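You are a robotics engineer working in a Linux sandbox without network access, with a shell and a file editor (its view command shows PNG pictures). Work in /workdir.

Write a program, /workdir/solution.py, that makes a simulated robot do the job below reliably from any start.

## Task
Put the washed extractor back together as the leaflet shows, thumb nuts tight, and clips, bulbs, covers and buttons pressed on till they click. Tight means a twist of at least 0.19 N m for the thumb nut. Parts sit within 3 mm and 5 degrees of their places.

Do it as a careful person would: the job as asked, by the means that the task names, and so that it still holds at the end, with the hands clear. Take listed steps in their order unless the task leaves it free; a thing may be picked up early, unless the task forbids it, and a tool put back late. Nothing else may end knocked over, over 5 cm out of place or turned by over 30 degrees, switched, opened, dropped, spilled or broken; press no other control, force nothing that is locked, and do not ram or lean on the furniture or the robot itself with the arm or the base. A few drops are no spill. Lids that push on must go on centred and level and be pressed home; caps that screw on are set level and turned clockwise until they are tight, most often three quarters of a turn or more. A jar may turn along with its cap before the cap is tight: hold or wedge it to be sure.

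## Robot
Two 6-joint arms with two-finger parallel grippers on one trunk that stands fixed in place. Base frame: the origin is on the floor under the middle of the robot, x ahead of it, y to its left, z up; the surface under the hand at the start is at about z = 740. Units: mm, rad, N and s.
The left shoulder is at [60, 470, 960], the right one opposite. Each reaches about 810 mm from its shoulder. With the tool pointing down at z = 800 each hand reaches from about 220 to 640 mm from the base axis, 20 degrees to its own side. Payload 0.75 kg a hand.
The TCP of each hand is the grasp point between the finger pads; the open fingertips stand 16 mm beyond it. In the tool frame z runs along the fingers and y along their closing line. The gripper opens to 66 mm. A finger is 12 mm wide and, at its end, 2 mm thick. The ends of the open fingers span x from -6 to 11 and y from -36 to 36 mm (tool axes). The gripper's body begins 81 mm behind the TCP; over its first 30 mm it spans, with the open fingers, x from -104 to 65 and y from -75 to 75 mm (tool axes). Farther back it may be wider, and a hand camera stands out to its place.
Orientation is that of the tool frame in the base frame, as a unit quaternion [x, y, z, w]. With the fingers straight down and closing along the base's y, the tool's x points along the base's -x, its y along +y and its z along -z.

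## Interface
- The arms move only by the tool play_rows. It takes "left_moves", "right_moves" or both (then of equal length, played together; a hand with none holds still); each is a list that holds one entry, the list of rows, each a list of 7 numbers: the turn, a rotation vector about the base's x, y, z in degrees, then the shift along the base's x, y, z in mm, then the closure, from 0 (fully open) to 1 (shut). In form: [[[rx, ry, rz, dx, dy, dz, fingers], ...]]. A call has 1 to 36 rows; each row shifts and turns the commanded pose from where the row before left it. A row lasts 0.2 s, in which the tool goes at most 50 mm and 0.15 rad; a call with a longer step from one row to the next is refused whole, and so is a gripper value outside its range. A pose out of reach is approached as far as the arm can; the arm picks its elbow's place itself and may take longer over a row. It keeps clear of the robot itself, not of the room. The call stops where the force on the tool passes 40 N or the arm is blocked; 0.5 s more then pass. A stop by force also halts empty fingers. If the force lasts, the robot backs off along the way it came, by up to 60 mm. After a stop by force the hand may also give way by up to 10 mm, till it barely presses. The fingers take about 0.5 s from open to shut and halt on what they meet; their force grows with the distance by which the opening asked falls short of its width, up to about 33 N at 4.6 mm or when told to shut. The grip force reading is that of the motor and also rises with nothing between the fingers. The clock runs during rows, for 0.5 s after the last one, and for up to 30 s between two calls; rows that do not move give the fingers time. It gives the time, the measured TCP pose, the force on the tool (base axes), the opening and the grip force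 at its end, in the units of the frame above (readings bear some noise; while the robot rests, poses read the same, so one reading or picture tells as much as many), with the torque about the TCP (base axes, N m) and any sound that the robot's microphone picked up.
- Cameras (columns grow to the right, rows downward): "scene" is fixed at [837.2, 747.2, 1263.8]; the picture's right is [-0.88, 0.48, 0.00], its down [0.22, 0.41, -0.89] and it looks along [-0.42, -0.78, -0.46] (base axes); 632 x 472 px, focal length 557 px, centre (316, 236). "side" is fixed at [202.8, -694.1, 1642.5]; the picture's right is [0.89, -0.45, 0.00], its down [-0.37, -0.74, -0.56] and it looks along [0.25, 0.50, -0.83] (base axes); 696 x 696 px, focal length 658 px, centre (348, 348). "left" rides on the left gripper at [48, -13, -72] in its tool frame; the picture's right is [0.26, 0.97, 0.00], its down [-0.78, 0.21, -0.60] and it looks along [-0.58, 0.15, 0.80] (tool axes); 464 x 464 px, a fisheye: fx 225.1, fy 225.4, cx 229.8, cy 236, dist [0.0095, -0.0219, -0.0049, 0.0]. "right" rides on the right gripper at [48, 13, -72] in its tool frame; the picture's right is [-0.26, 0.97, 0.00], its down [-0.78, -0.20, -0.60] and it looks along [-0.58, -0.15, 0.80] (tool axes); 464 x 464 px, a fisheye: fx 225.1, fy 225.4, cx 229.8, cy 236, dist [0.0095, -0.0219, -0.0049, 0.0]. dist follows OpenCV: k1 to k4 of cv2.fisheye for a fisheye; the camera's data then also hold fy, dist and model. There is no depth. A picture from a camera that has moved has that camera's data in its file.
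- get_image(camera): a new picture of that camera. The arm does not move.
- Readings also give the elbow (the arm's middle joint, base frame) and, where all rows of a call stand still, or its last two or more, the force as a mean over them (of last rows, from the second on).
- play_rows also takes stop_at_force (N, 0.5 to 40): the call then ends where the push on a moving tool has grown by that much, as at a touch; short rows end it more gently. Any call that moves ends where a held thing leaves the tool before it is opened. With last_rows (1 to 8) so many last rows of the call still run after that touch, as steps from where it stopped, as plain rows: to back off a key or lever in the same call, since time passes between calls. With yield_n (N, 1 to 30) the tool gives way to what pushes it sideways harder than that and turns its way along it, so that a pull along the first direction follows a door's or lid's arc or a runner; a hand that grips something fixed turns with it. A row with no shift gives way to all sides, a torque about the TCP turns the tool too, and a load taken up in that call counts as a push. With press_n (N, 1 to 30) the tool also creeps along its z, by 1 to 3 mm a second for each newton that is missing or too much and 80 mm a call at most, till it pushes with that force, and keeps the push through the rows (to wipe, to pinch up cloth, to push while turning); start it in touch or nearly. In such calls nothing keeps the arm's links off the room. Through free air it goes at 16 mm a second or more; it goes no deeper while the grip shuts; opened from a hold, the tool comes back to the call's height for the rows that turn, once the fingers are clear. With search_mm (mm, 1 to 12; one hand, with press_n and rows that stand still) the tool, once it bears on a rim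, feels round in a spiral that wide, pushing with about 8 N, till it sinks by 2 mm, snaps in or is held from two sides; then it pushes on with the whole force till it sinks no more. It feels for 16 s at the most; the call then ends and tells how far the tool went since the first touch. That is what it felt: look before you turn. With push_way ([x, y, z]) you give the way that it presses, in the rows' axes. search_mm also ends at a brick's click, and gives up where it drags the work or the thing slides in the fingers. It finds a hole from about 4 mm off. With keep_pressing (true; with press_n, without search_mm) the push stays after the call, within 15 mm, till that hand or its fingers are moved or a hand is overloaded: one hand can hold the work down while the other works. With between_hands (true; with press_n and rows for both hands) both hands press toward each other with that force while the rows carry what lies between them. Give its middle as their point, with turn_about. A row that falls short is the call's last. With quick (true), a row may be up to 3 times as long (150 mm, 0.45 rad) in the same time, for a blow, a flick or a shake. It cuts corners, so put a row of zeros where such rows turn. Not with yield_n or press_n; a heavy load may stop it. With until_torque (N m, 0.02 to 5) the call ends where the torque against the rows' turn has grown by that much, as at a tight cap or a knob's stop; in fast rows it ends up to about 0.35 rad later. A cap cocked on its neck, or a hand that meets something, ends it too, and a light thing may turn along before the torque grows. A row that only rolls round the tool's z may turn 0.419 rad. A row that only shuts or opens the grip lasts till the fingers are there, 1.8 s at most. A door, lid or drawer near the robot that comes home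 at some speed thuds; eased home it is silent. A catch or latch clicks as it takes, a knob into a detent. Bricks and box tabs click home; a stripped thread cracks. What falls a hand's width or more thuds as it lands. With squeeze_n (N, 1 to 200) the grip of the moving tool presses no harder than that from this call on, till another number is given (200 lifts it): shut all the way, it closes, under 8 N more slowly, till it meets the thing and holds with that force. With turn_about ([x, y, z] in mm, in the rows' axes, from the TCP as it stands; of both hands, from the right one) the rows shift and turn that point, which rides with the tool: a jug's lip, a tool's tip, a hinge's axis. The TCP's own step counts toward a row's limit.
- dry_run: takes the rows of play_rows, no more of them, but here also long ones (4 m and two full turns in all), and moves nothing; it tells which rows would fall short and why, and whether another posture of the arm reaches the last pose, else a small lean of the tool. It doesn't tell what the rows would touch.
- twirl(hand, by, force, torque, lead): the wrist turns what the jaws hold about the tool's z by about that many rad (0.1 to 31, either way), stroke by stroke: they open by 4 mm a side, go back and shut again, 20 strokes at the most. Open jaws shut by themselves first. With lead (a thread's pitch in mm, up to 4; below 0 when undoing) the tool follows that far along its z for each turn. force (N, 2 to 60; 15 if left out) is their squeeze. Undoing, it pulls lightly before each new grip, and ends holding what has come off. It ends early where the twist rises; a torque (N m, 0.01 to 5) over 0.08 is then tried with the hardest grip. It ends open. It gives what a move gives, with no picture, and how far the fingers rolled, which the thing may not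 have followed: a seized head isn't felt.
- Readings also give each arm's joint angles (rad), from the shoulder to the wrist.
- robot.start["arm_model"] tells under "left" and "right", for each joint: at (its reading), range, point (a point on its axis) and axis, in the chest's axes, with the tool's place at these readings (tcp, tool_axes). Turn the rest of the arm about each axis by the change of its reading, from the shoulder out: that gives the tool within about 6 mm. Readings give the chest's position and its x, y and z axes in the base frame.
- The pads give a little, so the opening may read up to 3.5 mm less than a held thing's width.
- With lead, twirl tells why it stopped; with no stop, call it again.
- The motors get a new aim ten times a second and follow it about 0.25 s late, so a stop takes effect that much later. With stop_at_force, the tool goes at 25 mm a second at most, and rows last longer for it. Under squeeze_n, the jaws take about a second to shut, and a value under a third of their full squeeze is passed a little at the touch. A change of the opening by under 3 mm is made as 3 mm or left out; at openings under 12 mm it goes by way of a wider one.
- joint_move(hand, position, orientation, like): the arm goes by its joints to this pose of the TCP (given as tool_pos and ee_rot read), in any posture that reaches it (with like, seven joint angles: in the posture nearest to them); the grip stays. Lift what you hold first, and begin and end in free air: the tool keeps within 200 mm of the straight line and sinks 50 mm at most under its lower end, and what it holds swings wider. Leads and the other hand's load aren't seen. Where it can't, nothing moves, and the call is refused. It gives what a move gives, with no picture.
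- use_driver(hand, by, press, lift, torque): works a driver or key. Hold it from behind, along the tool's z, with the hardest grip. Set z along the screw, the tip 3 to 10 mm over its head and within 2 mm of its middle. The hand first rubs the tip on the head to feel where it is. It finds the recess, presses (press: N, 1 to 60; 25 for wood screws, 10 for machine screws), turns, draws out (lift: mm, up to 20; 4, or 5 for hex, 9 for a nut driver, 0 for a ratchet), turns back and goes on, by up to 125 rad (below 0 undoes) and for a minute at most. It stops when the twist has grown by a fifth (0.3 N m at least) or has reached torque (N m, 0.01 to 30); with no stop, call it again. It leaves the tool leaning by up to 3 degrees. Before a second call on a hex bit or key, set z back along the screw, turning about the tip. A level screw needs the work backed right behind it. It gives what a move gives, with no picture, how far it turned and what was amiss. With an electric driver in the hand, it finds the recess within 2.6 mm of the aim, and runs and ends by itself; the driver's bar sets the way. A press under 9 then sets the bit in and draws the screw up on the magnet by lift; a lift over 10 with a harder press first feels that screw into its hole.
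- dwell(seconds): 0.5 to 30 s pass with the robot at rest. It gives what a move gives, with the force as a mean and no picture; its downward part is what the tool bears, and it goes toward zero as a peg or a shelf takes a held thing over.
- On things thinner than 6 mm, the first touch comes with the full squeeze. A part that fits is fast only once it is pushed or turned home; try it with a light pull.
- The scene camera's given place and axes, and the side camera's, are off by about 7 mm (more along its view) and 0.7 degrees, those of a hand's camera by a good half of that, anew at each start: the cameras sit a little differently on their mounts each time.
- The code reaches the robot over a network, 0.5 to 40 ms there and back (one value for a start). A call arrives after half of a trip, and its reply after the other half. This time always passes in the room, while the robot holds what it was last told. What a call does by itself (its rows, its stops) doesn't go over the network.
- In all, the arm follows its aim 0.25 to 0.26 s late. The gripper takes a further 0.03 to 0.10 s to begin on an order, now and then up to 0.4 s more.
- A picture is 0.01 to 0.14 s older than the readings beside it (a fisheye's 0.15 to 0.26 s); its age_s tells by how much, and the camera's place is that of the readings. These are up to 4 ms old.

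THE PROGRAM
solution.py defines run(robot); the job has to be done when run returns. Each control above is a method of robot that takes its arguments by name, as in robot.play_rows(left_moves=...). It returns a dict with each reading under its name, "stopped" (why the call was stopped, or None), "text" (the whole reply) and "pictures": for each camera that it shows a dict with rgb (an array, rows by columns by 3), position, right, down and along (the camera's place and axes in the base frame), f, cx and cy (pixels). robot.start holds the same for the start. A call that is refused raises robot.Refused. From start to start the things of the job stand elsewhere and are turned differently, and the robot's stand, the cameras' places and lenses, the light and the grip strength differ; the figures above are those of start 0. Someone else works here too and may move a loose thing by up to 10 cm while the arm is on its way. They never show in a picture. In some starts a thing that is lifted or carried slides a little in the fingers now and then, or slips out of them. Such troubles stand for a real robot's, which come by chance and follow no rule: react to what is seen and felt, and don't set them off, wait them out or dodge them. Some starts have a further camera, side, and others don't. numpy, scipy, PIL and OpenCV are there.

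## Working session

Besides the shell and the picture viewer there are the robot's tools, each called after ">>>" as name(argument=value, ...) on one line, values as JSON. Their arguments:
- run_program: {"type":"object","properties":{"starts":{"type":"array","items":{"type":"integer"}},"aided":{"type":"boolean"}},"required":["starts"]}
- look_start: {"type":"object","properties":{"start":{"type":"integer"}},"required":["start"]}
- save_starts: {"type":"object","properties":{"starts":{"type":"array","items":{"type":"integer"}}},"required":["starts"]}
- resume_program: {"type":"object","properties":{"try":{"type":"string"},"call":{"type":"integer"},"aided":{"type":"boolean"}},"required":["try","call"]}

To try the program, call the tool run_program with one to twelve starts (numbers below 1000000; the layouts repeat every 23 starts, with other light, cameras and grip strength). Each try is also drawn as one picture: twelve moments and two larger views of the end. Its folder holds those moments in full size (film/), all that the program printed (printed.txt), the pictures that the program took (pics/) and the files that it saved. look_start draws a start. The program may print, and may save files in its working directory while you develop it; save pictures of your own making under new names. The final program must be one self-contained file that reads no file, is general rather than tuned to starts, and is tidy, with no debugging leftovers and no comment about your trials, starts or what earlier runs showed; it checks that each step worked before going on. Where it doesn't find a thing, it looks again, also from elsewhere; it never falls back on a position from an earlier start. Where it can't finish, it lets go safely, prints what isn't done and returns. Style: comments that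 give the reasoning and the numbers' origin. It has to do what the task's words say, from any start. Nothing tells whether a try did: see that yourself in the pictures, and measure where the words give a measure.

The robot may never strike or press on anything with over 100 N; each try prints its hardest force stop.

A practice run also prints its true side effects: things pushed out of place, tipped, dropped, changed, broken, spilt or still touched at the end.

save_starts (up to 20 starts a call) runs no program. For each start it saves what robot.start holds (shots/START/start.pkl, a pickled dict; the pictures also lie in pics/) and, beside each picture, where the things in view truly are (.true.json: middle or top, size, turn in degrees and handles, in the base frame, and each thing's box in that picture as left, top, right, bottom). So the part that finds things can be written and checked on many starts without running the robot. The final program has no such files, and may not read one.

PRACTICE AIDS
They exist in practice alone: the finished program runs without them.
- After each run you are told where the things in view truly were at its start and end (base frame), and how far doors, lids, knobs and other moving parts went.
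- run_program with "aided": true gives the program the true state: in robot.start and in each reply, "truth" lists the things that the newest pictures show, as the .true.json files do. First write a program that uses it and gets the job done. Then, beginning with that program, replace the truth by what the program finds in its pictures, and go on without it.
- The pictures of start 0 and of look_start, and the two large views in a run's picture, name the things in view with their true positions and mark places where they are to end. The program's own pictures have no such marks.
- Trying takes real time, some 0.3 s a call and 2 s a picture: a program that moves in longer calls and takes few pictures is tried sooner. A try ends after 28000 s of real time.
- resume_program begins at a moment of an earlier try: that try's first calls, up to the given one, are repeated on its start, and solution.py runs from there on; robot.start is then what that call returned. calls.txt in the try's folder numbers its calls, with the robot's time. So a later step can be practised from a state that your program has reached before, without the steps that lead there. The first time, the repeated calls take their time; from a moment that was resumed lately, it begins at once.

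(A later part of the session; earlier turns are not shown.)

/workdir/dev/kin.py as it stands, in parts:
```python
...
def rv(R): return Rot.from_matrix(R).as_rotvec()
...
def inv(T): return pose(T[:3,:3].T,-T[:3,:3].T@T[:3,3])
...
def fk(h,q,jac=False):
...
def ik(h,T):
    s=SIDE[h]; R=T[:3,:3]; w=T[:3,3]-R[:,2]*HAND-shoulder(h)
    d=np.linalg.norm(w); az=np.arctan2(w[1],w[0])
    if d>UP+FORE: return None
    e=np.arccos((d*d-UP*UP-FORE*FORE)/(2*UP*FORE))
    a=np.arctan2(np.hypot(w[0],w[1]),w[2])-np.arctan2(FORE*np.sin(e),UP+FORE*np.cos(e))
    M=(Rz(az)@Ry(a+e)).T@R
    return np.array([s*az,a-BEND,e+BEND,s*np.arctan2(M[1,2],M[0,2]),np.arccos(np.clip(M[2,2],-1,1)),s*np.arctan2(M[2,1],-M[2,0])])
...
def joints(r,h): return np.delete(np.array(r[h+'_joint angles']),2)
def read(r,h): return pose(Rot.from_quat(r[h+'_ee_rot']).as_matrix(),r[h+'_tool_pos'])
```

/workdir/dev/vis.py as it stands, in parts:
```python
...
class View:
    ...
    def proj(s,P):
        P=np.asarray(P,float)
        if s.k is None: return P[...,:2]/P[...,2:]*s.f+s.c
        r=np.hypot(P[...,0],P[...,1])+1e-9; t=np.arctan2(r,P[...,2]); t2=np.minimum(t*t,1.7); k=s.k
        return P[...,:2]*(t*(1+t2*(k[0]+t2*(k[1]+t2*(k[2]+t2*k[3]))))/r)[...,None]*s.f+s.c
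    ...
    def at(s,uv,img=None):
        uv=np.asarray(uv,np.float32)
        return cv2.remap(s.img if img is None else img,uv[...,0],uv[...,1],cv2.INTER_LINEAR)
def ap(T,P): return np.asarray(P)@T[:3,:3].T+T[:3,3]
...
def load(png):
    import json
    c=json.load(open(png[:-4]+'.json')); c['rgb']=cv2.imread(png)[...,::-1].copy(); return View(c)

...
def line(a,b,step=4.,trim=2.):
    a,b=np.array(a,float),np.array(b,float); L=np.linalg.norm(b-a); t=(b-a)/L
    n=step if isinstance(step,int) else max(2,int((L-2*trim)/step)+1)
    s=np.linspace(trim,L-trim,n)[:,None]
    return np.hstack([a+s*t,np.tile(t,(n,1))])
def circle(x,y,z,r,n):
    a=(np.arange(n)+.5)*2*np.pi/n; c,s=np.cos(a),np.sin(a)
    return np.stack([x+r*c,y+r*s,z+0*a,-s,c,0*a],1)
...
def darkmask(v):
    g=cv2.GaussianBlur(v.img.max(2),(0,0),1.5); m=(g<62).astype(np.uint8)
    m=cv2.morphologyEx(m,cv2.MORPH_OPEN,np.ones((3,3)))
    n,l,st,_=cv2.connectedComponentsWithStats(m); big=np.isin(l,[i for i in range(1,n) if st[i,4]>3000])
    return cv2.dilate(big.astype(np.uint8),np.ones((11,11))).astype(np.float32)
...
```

```bash
cd /workdir
cat > /tmp/d.py <<'E'
import sys,pickle; sys.path.insert(0,'/workdir/dev')
from vis import *
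np.set_printoptions(suppress=True,precision=2,linewidth=220,sign=' ')
d=pickle.load(open('/workdir/runs/004_start4/log.pkl','rb')); pq=None
for i,e in enumerate(d['log'][1:54]):
    h=e['h']; r=e['r']; q=joints(r,h); qc=ik(h,e['cmd']); J=fk(h,q,True)[1]
    tau=J.T@np.r_[np.array(r[h+'_mean force'])*1e-3,r[h+'_wrist_torque']]
    print(i,'dcmd',np.degrees(qc-pq) if pq is not None else '','lag',np.degrees(qc-q),'tau',tau,'perr',np.array(r[h+'_tool_pos'])-e['cmd'][:3,3]); pq=qc
print(np.degrees(q))
E
python3 /tmp/d.py | sed 's/  */ /g'
```

```text
0 dcmd lag [ 0.1 0.87 -0.65 -0.63 0.5 0.97] tau [-0.14 -0.92 -0.71 -0.13 -0.11 -0.03] perr [-1.53 -0.53 4.62]
1 dcmd [-10.74 8.88 -23.61 26.91 24.91 -38.97] lag [ 0.24 1.03 -1.74 -0.99 0.77 0.73] tau [-0.07 0.8 2.34 0.02 1.76 0.04] perr [-3.38 -2.04 0.38]
2 dcmd [ 22.28 21.26 -29.42 10.6 3.74 -48.07] lag [ 0.41 -0.96 1.55 -1.39 -2.08 0.16] tau [ 0.41 1.03 2.07 0.02 2.18 0.01] perr [-1.43 -2.97 -2.19]
3 dcmd [ -5.12 -13.4 32.33 -43.35 -22.09 96.46] lag [-0.07 1.22 -2.44 -0.16 1.44 0.3 ] tau [-0.86 0.15 1.77 0.17 1.49 -0.03] perr [-4.65 -1.99 -0.82]
4 dcmd [ 3.92 -11.21 15.37 45.83 3.27 -112.83] lag [ 0.93 0.1 0.15 -1.6 -1.88 0.98] tau [-0.12 0.39 2.02 -0.1 1.38 0.08] perr [-0.07 -5.98 1.55]
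5 dcmd [ -0.49 -12.45 18.09 -8.54 3.94 -6.02] lag [ 0.56 -1.12 1.33 -2.05 -2.36 1.38] tau [ 0.13 0.17 -1.91 0.19 -1.46 0.06] perr [-3.02 -1.09 -2.49]
6 dcmd [ -1.64 1.24 3.36 11.55 -27.82 22.43] lag [ 0.69 0.17 0.17 -2.6 -1.47 2.78] tau [-0.14 -0.77 -1.2 -0.04 -0.47 -0.07] perr [-1.3 -2.31 1.91]
7 dcmd [ -2.53 -0.37 -5.9 -3.77 20.24 -13.97] lag [ 0.57 -0.2 0. -1.96 -1.91 1.41] tau [ 0.17 0.83 1.54 0.05 0.69 0.11] perr [-4.8 -4.33 -1.47]
8 dcmd [ -5.71 13.55 -18.25 6.27 -11.49 9.14] lag [ 0.58 0.29 -0.77 -2.22 -1.31 2.19] tau [ 0.41 0.45 2.03 -0.21 1.39 -0.09] perr [-4.94 -4.41 -1.67]
9 dcmd [ 14.63 5.53 -17.99 -14.71 37.95 81.56] lag [ 0.37 1.18 -1.98 -0.19 0.94 0.44] tau [ 0.05 0.73 2.29 -0.08 1.75 -0.11] perr [ 0.51 -4.57 1.2 ]
10 dcmd [ 2.9 -20.06 41.85 -16.28 -29.53 12.67] lag [ 0.29 0.02 -0.69 -0.6 0.41 0.79] tau [-0.02 0.34 -1.51 -0.07 -1.07 0.03] perr [-1. -3.78 -3.5 ]
11 dcmd [-17.84 8.55 -18.19 30.21 -11.16 -90.38] lag [ 0.55 0.49 -0.61 -2.31 -1.24 2.2 ] tau [ 0.41 0.18 1.79 -0.09 1.12 -0.01] perr [-4.07 -4.02 0.16]
12 dcmd [ 5.97 9.52 -9.81 -38.63 19.76 98.94] lag [ 0.34 1.3 -2.34 0.31 1.21 0.07] tau [-0.85 0.3 2.03 0.08 1.48 -0.08] perr [-1.14 -6.43 0.94]
13 dcmd [ -11.81 -16.01 15.01 44. -6.32 -123.58] lag [ 0.61 -1.01 0.69 -1.41 -2.53 1. ] tau [ 0.5 1.07 1.29 -0.07 0.52 0.02] perr [-3.4 -3.13 -5.21]
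14 dcmd [ 24.49 25.81 -37.48 -19.49 21.32 54.27] lag [ 0.58 0.51 -1.21 -1.7 0.11 1.64] tau [ 0.38 0.86 2.27 0.14 1.86 -0.04] perr [-0.99 -3.81 -1.2 ]
15 dcmd [ -7.23 -8.29 16.1 26.33 -32.47 -46.85] lag [ 0.68 -1.88 1.02 -1.78 -2.4 1.38] tau [-0.56 0.36 -1.83 0.06 -1.56 -0.01] perr [ -1.25 -3.67 -15.73]
16 dcmd [-0.18 0.25 -0.46 0.02 0.26 -0.1 ] lag [ 0.5 -1.63 0.57 -1.82 -2.13 1.51] tau [-0.45 0.56 -1.22 0.03 -1.19 0.01] perr [ -3.25 -3.67 -15.43]
17 dcmd [-0.18 0.25 -0.46 0.02 0.27 -0.09] lag [ 0.49 -1.38 0.16 -1.8 -2.04 1.42] tau [ 0.53 1.46 1.31 -0.08 0.52 0.02] perr [ -4.15 -4.37 -15.03]
18 dcmd [-0.18 0.25 -0.47 0.02 0.27 -0.09] lag [ 0.42 -1.13 0.21 -1.78 -2.05 1.33] tau [ 0.57 0.97 1.48 -0.12 0.83 0.01] perr [ -4.25 -3.87 -11.63]
19 dcmd [-0.18 0.26 -0.48 0.02 0.27 -0.09] lag [ 0.42 -0.87 0.42 -1.76 -2.18 1.24] tau [ 0.73 1.04 1.92 -0.08 1.18 0.05] perr [-3.45 -2.97 -7.63]
20 dcmd [ 0.18 -0.26 0.48 -0.02 -0.27 0.09] lag [ 0.6 -1.13 0.9 -1.78 -2.4 1.33] tau [-0.1 0.04 -0.05 -0.01 -0.01 0.01] perr [-1.35 -2.87 -7.53]
21 dcmd [ 0.18 -0.25 0.47 -0.02 -0.27 0.09] lag [ 0.78 -1.27 0.96 -1.8 -2.27 1.53] tau [-0.54 -0.52 -1.66 0.05 -1.14 -0.01] perr [ 0.65 -3.57 -9.33]
22 dcmd [ 0.18 -0.25 0.46 -0.02 -0.27 0.09] lag [ 0.96 -1.52 1.14 -1.82 -2.3 1.63] tau [-0.81 -0.08 -1.7 0.03 -1.34 0. ] perr [ 2.15 -4.37 -11.23]
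23 dcmd [ 0.18 -0.25 0.46 -0.02 -0.26 0.1 ] lag [ 1.08 -1.77 0.91 -1.84 -2.28 1.72] tau [-0.92 0.37 -1.59 -0.04 -1.42 -0.02] perr [ 2.75 -5.27 -14.83]
24 dcmd [ 0.18 -0.24 0.45 -0.02 -0.26 0.1 ] lag [ 1.03 -1.9 0.84 -1.87 -2.26 1.82] tau [-0.95 0.16 -2.18 0.02 -1.77 -0.05] perr [ 2.55 -5.47 -16.13]
25 dcmd [ 0.18 -0.24 0.44 -0.03 -0.26 0.1 ] lag [ 1.04 -1.85 0.89 -1.89 -2.29 1.92] tau [-1.01 0.36 -2. -0.03 -1.72 -0.07] perr [ 2.15 -5.27 -15.53]
26 dcmd [ 0.18 -0.24 0.44 -0.03 -0.26 0.11] lag [ 1.11 -1.92 0.92 -1.92 -2.26 2.03] tau [-1.2 0.21 -2.14 -0.06 -1.8 -0.08] perr [ 3.45 -5.67 -16.13]
27 dcmd [ 0.18 -0.24 0.43 -0.03 -0.26 0.11] lag [ 1.07 -1.81 0.67 -1.95 -2.11 2.02] tau [-0.91 0.28 -2.13 -0.05 -1.74 -0.13] perr [ 2.55 -5.77 -16.13]
28 dcmd [ 0.11 0.39 -0.71 -0.23 0.25 0.35] lag [ 1.18 -1.37 0.13 -2.13 -2.04 2.09] tau [-0.23 1.47 1.2 -0.24 0.37 -0.03] perr [ 2.25 -7.47 -15.23]
29 dcmd [ 0.11 0.39 -0.72 -0.23 0.25 0.35] lag [ 1.12 -0.97 0.22 -2.13 -2.13 2.04] tau [ 0.11 0.99 1.58 -0.17 0.82 -0.01] perr [ 2.75 -7.07 -10.33]
30 dcmd [ 0.11 0.4 -0.73 -0.23 0.26 0.35] lag [ 1. -0.58 0.12 -2.18 -2.05 1.99] tau [ 0.35 0.82 1.83 -0.15 1.12 -0. ] perr [ 1.95 -6.37 -6.83]
31 dcmd [ 0.11 0.4 -0.74 -0.23 0.26 0.35] lag [ 1.11 -0.24 0.29 -2.07 -2.07 1.94] tau [ 0.29 0.56 2.28 -0.19 1.56 0.03] perr [ 2.55 -6.27 -2.53]
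32 dcmd [-0.11 -0.4 0.74 0.23 -0.26 -0.35] lag [ 1. -0.64 0.8 -1.95 -2.28 1.59] tau [-0.38 -0.95 -1.22 0.04 -0.63 -0.02] perr [ 2.45 -4.17 -3.63]
33 dcmd [-0.11 -0.4 0.73 0.23 -0.26 -0.35] lag [ 0.89 -1.03 1.02 -1.84 -2.3 1.41] tau [-0.49 -0.65 -1.55 0.14 -0.99 0.06] perr [ 1.75 -3.37 -6.43]
34 dcmd [-0.11 -0.39 0.72 0.23 -0.25 -0.35] lag [ 0.78 -1.42 0.88 -1.9 -2.27 1.57] tau [-0.61 -0.06 -1.84 0.04 -1.39 -0.03] perr [ 0.05 -3.57 -11.83]
35 dcmd [-0.11 -0.39 0.71 0.23 -0.25 -0.35] lag [ 0.66 -1.81 0.96 -1.78 -2.23 1.39] tau [-0.52 0.29 -2.01 0.11 -1.63 -0. ] perr [ -1.05 -3.17 -15.53]
36 dcmd [-0.11 -0.38 0.7 0.23 -0.24 -0.35] lag [ 0.55 -1.9 1.08 -1.84 -2.35 1.44] tau [-0.41 0.21 -2.09 0.15 -1.65 0.01] perr [ -2.25 -2.47 -15.93]
37 dcmd [-0.11 -0.38 0.69 0.23 -0.23 -0.35] lag [ 0.44 -1.82 0.69 -1.89 -2.19 1.61] tau [-0.55 0.65 -1.86 0.07 -1.6 0.01] perr [ -3.15 -3.27 -15.73]
38 dcmd [-0.11 -0.37 0.68 0.23 -0.23 -0.35] lag [ 0.55 -1.79 0.74 -1.89 -2.19 1.65] tau [-0.43 0.43 -2. 0.13 -1.62 0. ] perr [ -2.55 -2.97 -15.63]
39 dcmd [-0.12 -0.37 0.67 0.23 -0.22 -0.35] lag [ 0.44 -1.82 0.84 -1.83 -2.24 1.58] tau [-0.35 0.25 -2.15 0.18 -1.64 0.01] perr [ -3.05 -2.77 -15.53]
40 dcmd [ 0. -0.13 -0.16 -0.15 0.26 0.2 ] lag [ 0.55 -1.89 0.68 -1.98 -2.09 1.78] tau [-0.44 1.01 -0.97 0.07 -1.14 0.05] perr [ -3.35 -2.87 -16.93]
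41 dcmd [ 0. -0.13 -0.16 -0.15 0.26 0.2 ] lag [ 0.55 -1.79 0.52 -2.07 -2.12 1.98] tau [-0.42 1.35 -0.53 -0.04 -0.91 -0.01] perr [ -3.35 -3.47 -17.43]
42 dcmd [ 0. -0.13 -0.17 -0.14 0.26 0.19] lag [ 0.55 -1.75 0.35 -2.1 -1.97 2.11] tau [-0.19 1.33 -0.55 -0.01 -0.89 -0.03] perr [ -3.35 -3.87 -17.43]
43 dcmd [ 0. -0.13 -0.17 -0.14 0.26 0.19] lag [ 0.55 -1.87 0.18 -2.01 -2.11 1.96] tau [-0. 2.02 0.85 -0.17 -0.09 -0.03] perr [ -3.65 -4.77 -19.63]
44 dcmd [ 0. 0.13 0.17 0.14 -0.26 -0.19] lag [ 0.55 -1.75 0.35 -1.87 -2.26 1.77] tau [ 0.03 1.43 0.27 -0.1 -0.24 -0.02] perr [ -3.35 -4.57 -17.13]
45 dcmd [ 0. 0.13 0.17 0.14 -0.26 -0.19] lag [ 0.55 -1.5 0.57 -1.72 -2.41 1.57] tau [ 0.13 1.02 0.19 -0.04 -0.14 -0.01] perr [ -2.85 -4.27 -14.73]
46 dcmd [ 0. 0.13 0.16 0.15 -0.26 -0.2 ] lag [ 0.55 -1.37 0.68 -1.81 -2.15 1.61] tau [-0.26 0.1 -1.39 0.09 -1.04 0.01] perr [ -2.05 -3.07 -11.83]
47 dcmd [ 0. 0.13 0.16 0.15 -0.26 -0.2 ] lag [ 0.61 -1.24 0.84 -1.77 -2.35 1.53] tau [-0.18 -0.04 -1.33 0.1 -0.93 -0. ] perr [-1.75 -2.67 -9.43]
48 dcmd [ 0. 0.13 0.16 0.15 -0.26 -0.2 ] lag [ 0.61 -1.11 0.77 -1.8 -2.27 1.62] tau [-0.41 -0.48 -1.71 0.13 -1.09 0.03] perr [-1.85 -2.77 -8.33]
49 dcmd [ 0. 0.14 0.15 0.15 -0.26 -0.2 ] lag [ 0.61 -0.97 0.75 -1.88 -2.24 1.59] tau [-0.28 -0.61 -1.66 0.16 -0.98 0.01] perr [-1.85 -2.97 -6.93]
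50 dcmd [ 0. 0.14 0.15 0.15 -0.26 -0.2 ] lag [ 0.61 -0.84 0.78 -1.78 -2.32 1.5 ] tau [-0.07 -0.7 -1.58 0.16 -0.85 -0.02] perr [-1.65 -2.77 -5.13]
51 dcmd [ 0. 0.14 0.15 0.15 -0.25 -0.2 ] lag [ 0.61 -0.7 0.81 -1.86 -2.35 1.53] tau [-0.3 -0.76 -1.41 0.12 -0.77 0.02] perr [-1.35 -2.37 -2.93]
52 dcmd [-53.37 -61.42 55.02 -27.25 37.83 49.35] lag [ 1.15 -0.01 0.71 -1.38 -1.35 1.84] tau [ 0.04 0.65 0.56 0.05 -0.16 -0.01] perr [-1.6 -0.3 4. ]
[ 3.61 -21.2 122.33 1.38 79.53 2.92]
```

```bash
cd /workdir; cat > /tmp/d.py <<'E'
import sys,pickle; sys.path.insert(0,'/workdir/dev')
from vis import *
np.set_printoptions(suppress=True,precision=1,linewidth=220,sign=' ')
for s,rng in ((4,range(1,18)),(3,list(range(1,18))+list(range(53,71)))):
  d=pickle.load(open(f'/workdir/runs/004_start{s}/log.pkl','rb')); L=d['log']
  for i in rng:
    e=L[i]; h=e['h']; r=e['r']; q=joints(r,h); T=read(r,h); c=e['cmd']
    print(s,i,h[0],'p',T[:3,3]-c[:3,3],'rb',np.degrees(rv(T[:3,:3]@c[:3,:3].T)),'rt',np.degrees(rv(c[:3,:3].T@T[:3,:3])),'q',np.degrees(q).round(),round(r['time_s']-L[i-1]['r']['time_s'],1))
E
python3 /tmp/d.py | sed 's/  */ /g'
```

```text
4 1 r p [-1.5 -0.5 4.6] rb [ 0.5 -0. 0.6] rt [-0.7 -0. -0.3] q [ 47. 29. 82. -30. 49. 61.] 1.9
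4 2 r p [-3.4 -2. 0.4] rb [ 0.6 0.6 0.3] rt [-0.8 0.4 -0.2] q [36. 37. 60. -3. 73. 23.] 1.7
4 3 r p [-1.4 -3. -2.2] rb [-0.4 1.9 -0.1] rt [-1.7 0.6 0.6] q [ 58. 61. 27. 8. 80. -25.] 2.7
4 4 r p [-4.6 -2. -0.8] rb [ 0.2 0.4 1.1] rt [-0.8 0.4 -0.8] q [ 53. 45. 63. -37. 54. 72.] 3.1
4 5 r p [-0.1 -6. 1.5] rb [-0.4 2.2 -0.3] rt [-2.1 0.2 0.8] q [ 56. 35. 76. 10. 61. -42.] 3.6
4 6 r p [-3. -1.1 -2.5] rb [-0.7 2.6 -0.1] rt [-2.7 0.1 0.1] q [ 56. 24. 93. 2. 65. -48.] 1.5
4 7 r p [-1.3 -2.3 1.9] rb [ 0.2 1.5 0.7] rt [-1.6 0.2 -0. ] q [ 54. 24. 97. 14. 36. -27.] 2.1
4 8 r p [-4.8 -4.3 -1.5] rb [-0.4 2.4 0.2] rt [-2.4 0.5 0.3] q [ 52. 24. 92. 10. 57. -40.] 1.5
4 9 r p [-4.9 -4.4 -1.7] rb [ 0. 1.8 0.8] rt [-1.9 0.6 0.1] q [ 46. 37. 74. 17. 45. -32.] 1.8
4 10 r p [ 0.5 -4.6 1.2] rb [ 0.3 0.1 -0. ] rt [-0.3 0. 0. ] q [61. 41. 57. -0. 81. 52.] 2.7
4 11 r p [-1. -3.8 -3.5] rb [-0.3 0.5 0.2] rt [ 0.1 0.6 -0.3] q [ 64. 23. 98. -16. 52. 64.] 1.5
4 12 r p [-4.1 -4. 0.2] rb [ 0.2 1.7 0.8] rt [-1.8 0.6 0.2] q [ 46. 31. 80. 16. 42. -28.] 2.6
4 13 r p [-1.1 -6.4 0.9] rb [ 0.1 -0.2 0.2] rt [-0.2 -0.2 -0.1] q [ 52. 39. 72. -25. 60. 73.] 2.9
4 14 r p [-3.4 -3.1 -5.2] rb [-0.4 2.7 0.6] rt [-2.6 0.8 0.5] q [ 40. 26. 84. 20. 57. -51.] 3.3
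4 15 r p [-1. -3.8 -1.2] rb [ 0.1 1.5 0.8] rt [-1.4 0.6 -0.6] q [ 65. 50. 48. 1. 76. 2.] 2.1
4 16 r p [ -1.2 -3.7 -15.7] rb [-1.4 2.6 1. ] rt [-2.5 1.6 0.8] q [ 57. 44. 62. 28. 46. -44.] 2.2
4 17 r p [ -3.2 -3.7 -15.4] rb [-1.3 2.4 1.1] rt [-2.5 1.5 0.6] q [ 57. 44. 62. 28. 46. -44.] 1.1
3 1 r p [-2.9 -3.2 -1. ] rb [ 0.7 1.3 -0.6] rt [-1. 1. 0.7] q [ 29. 33. 70. 0. 70. 10.] 2.7
3 2 r p [-5.4 -1.9 -3.3] rb [-0.1 0.6 1.3] rt [-0.5 0.6 -1.2] q [ 52. 44. 62. -29. 60. 68.] 2.0
3 3 r p [-3.5 -1.1 -1.7] rb [ 0.5 1.8 0.1] rt [-1.5 0.8 0.5] q [ 45. 7. 119. 5. 32. -7.] 2.3
3 4 r p [-3.2 -6.5 -0.1] rb [ 0.6 1.2 0.2] rt [-1.3 0.4 0.1] q [ 50. 14. 103. -1. 48. 8.] 1.4
3 5 r p [-6.1 -4. -4.3] rb [-0. 0.8 0.9] rt [-0.7 0.8 -0.5] q [ 45. 29. 83. -23. 36. 38.] 1.8
3 6 r p [-3. -0.3 1.2] rb [ 0.5 1.1 -0. ] rt [-0.9 0.7 0.2] q [ 42. 5. 113. -1. 56. 14.] 2.1
3 7 r p [-6.3 -2.1 -1. ] rb [ 0.5 1.3 -0.1] rt [-1.2 0.7 0.1] q [33. 43. 50. 1. 86. -5.] 2.0
3 8 r p [-2.9 -4.2 -3. ] rb [-0.4 2.2 -0. ] rt [-2.1 0.6 0.6] q [ 45. 57. 30. 12. 82. -40.] 2.4
3 9 r p [ -1.3 -3.4 -15.7] rb [-0.5 1.8 0.5] rt [-0.7 1.8 -0.2] q [48. 40. 61. -6. 59. 17.] 2.3
3 10 r p [ -4.5 -2.3 -13.5] rb [-0.1 2.1 0.2] rt [-1. 1.8 0.4] q [40. 38. 73. -4. 37. 9.] 1.6
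3 11 r p [-0.3 -3.5 -1.9] rb [-0.3 0.3 0.4] rt [ 0.3 0.3 -0.4] q [ 58. 20. 102. -6. 56. 59.] 2.4
3 12 r p [-5.3 -1.4 -0.9] rb [ 0.4 1.4 -0.5] rt [-1.3 0.6 0.6] q [40. 31. 77. 2. 68. -8.] 2.1
3 13 r p [-1.7 -2.9 1.5] rb [ 0.6 0.2 0.3] rt [-0.7 0.1 -0. ] q [ 45. 31. 80. -17. 51. 47.] 2.2
3 14 r p [-2.1 -2.9 -7.1] rb [-0.3 1.5 0.3] rt [-0.8 1.3 0.3] q [ 60. 21. 107. -30. 19. 42.] 2.0
3 15 r p [-0.7 -6.4 -2.9] rb [-0.1 0.4 0.3] rt [-0.1 0.4 -0.3] q [ 61. 40. 64. -15. 61. 46.] 1.7
3 16 r p [-2.3 -0.2 0.6] rb [ 0.2 2.2 0.3] rt [-2.1 0.5 0.7] q [ 34. 5. 123. 28. 36. -59.] 2.4
3 17 r p [-4.3 -1.1 0.7] rb [ 0.2 2.2 0.4] rt [-2.1 0.5 0.5] q [ 34. 5. 123. 28. 37. -59.] 1.2
3 53 r p [-5.5 0.8 0.6] rb [ 1.4 1. 0.3] rt [-1.4 1. -0.3] q [ 4. -22. 123. 1. 79. 3.] 3.0
3 54 l p [-0.5 6.1 -3.4] rb [ 0.2 1.3 -0.2] rt [ 1.2 0.5 -0.5] q [ 50. 15. 105. 29. 35. -49.] 3.2
3 55 l p [-4.4 2.3 -2.2] rb [ 0.2 1.5 -0.2] rt [ 1.5 0.1 -0.4] q [ 50. 20. 99. 24. 46. -55.] 1.3
3 56 l p [ 1.8 2.6 -6.8] rb [ 0.4 1.5 -0. ] rt [ 1.1 0.7 -0.8] q [ 52. 14. 116. 46. 21. -62.] 1.6
3 57 l p [ 0.8 4.3 -7. ] rb [ 0.3 0.5 -0.1] rt [ 0.2 0.6 0. ] q [61. 52. 39. -5. 67. 13.] 2.0
3 58 l p [ -3.3 2.9 -15.3] rb [ 0.7 1. -0.2] rt [ 0. 1.3 0.2] q [ 52. 39. 74. -11. 45. 25.] 1.8
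3 59 l p [-0.4 4.4 -3.5] rb [ 0.3 0.5 0.3] rt [ 0.3 0.5 -0.3] q [ 63. 41. 61. 0. 77. 4.] 1.9
3 60 l p [ -0.6 1.6 -11.5] rb [ 0.4 1.9 0.1] rt [ 1.6 0.8 -0.7] q [ 43. 27. 90. 16. 48. -40.] 1.8
3 61 l p [-1.6 2.9 -7.5] rb [ 0.6 1.7 0.1] rt [ 1.5 0.6 -0.7] q [ 53. 23. 97. 17. 48. -48.] 1.6
3 62 l p [-4.4 0.5 -4.3] rb [ 0.4 0.2 -0.3] rt [-0.3 0.2 0.4] q [ 44. 38. 67. -12. 63. 44.] 3.1
3 63 l p [ -3.2 -1. -14.3] rb [ 0.4 1.7 -0.4] rt [ 1. 1.5 -0.3] q [ 36. 29. 92. 19. 23. -26.] 2.2
3 64 l p [-1. 4. -9.2] rb [ 1.4 0.7 -0. ] rt [-1.1 1. 0.1] q [53. 21. 93. -3. 65. 37.] 2.2
3 65 l p [-3.2 2.8 -5.7] rb [ 0.5 0.6 -0.5] rt [-0.1 0.7 0.6] q [ 44. 35. 77. -17. 49. 43.] 1.9
3 66 l p [-4. 0.1 -5.6] rb [ 0.1 1.7 -0.2] rt [ 1.5 0.2 -0.9] q [ 27. 40. 67. 39. 60. -76.] 3.0
3 67 l p [-4.4 1. -8.2] rb [ 0.4 1.5 -0.9] rt [ 1.7 0.5 -0.1] q [ 48. 39. 70. 29. 47. -54.] 2.0
3 68 l p [ 2.8 0.9 -6. ] rb [ 0.2 0.3 -0.1] rt [ 0. 0.4 0.1] q [ 55. 11. 113. -27. 27. 43.] 2.3
3 69 l p [-6. 1.9 -2.8] rb [ 0.1 1.5 -0.5] rt [ 1.4 0.2 -0.6] q [ 38. 19. 108. 54. 39. -89.] 2.4Traceback (most recent call last):
  File "/tmp/d.py", line 7, in <module>
    e=L[i]; h=e['h']; r=e['r']; q=joints(r,h); T=read(r,h); c=e['cmd']
      ~^^^
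IndexError: list index out of range
```

```bash
cd /workdir
cat > dev/sect.py <<'E'
from vis import *
def section(v,Tco,x,y,z0,z1,half,res=.125,grid=5):
    """picture projected on the vertical plane through (x,y) that faces the camera"""
    C=inv(Tco)[:3,3]; d=np.array([x,y])-C[:2]; el=np.degrees(np.arctan2(C[2]-(z0+z1)/2,np.linalg.norm(d))); d/=np.linalg.norm(d); u=np.array([d[1],-d[0]])
    U,Z=np.meshgrid(np.arange(-half,half,res),np.arange(z1,z0,-res))
    uv=v.proj(ap(Tco,np.stack([x+U*u[0],y+U*u[1],Z],-1))).astype(np.float32)
    im=cv2.remap(v.rgb[...,::-1],uv[...,0],uv[...,1],cv2.INTER_LANCZOS4).copy()
    for z in range(int(np.ceil(z0/grid))*grid,int(z1)+1,grid):
        r=int(round((z1-z)/res)); cv2.line(im,(0,r),(14,r),(255,0,255)); cv2.putText(im,str(z),(16,r+4),0,.35,(255,0,255))
        for a in range(-int(half//grid)*grid,int(half)+1,grid): cv2.circle(im,(int(round((a+half)/res)),r),1,(255,0,255),-1)
    cv2.putText(im,'el%d'%el,(im.shape[1]-50,14),0,.45,(0,0,255)); return im
def visible(v,Tco,P,bad):
    uv=v.proj(ap(Tco,P)); return (np.linalg.norm(uv-v.c,axis=1)<225).all() and v.at(uv[None],bad).max()<.01
E
cat > /tmp/e.py <<'E'
import sys,pickle; sys.path.insert(0,'/workdir/dev')
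from sect import *
D=pickle.load(open('/workdir/dev/cal.pkl','rb'))
for d in D: d['v']=View(d['pic']); d['bad']=darkmask(d['v'])
rows=[]
for name,x,y,z0,z1,half in (('near',0,-32.7,-8,22,20),('far',0,97.3,-8,22,20),('peg',120,-32.7,-8,22,20),('stem',-11.8,-80,-8,22,20),('sock',148,-82,-18,32,20),('shaft',0,32.3,-50,10,20)):
    c=[]
    for d in D:
        P=np.array([[x+a,y+b,z] for a in(-8,8) for b in(-8,8) for z in(z0+5,z1-5)])
        if visible(d['v'],d['T'],P,d['bad']):
            C=inv(d['T'])[:3,3]-[x,y,0]; r=np.linalg.norm(C); el=np.arcsin(C[2]/r)
            if el>(.95 if name=='shaft' else .4): c.append((r/np.cos(el),d))
    c.sort(key=lambda a:a[0]); rows.append(np.hstack([section(d['v'],d['T'],x,y,z0,z1,half) for _,d in c[:5]]))
cv2.imwrite('/workdir/v/a.png',np.vstack(rows))
E
python3 /tmp/e.py
```

```text
(no output)
```

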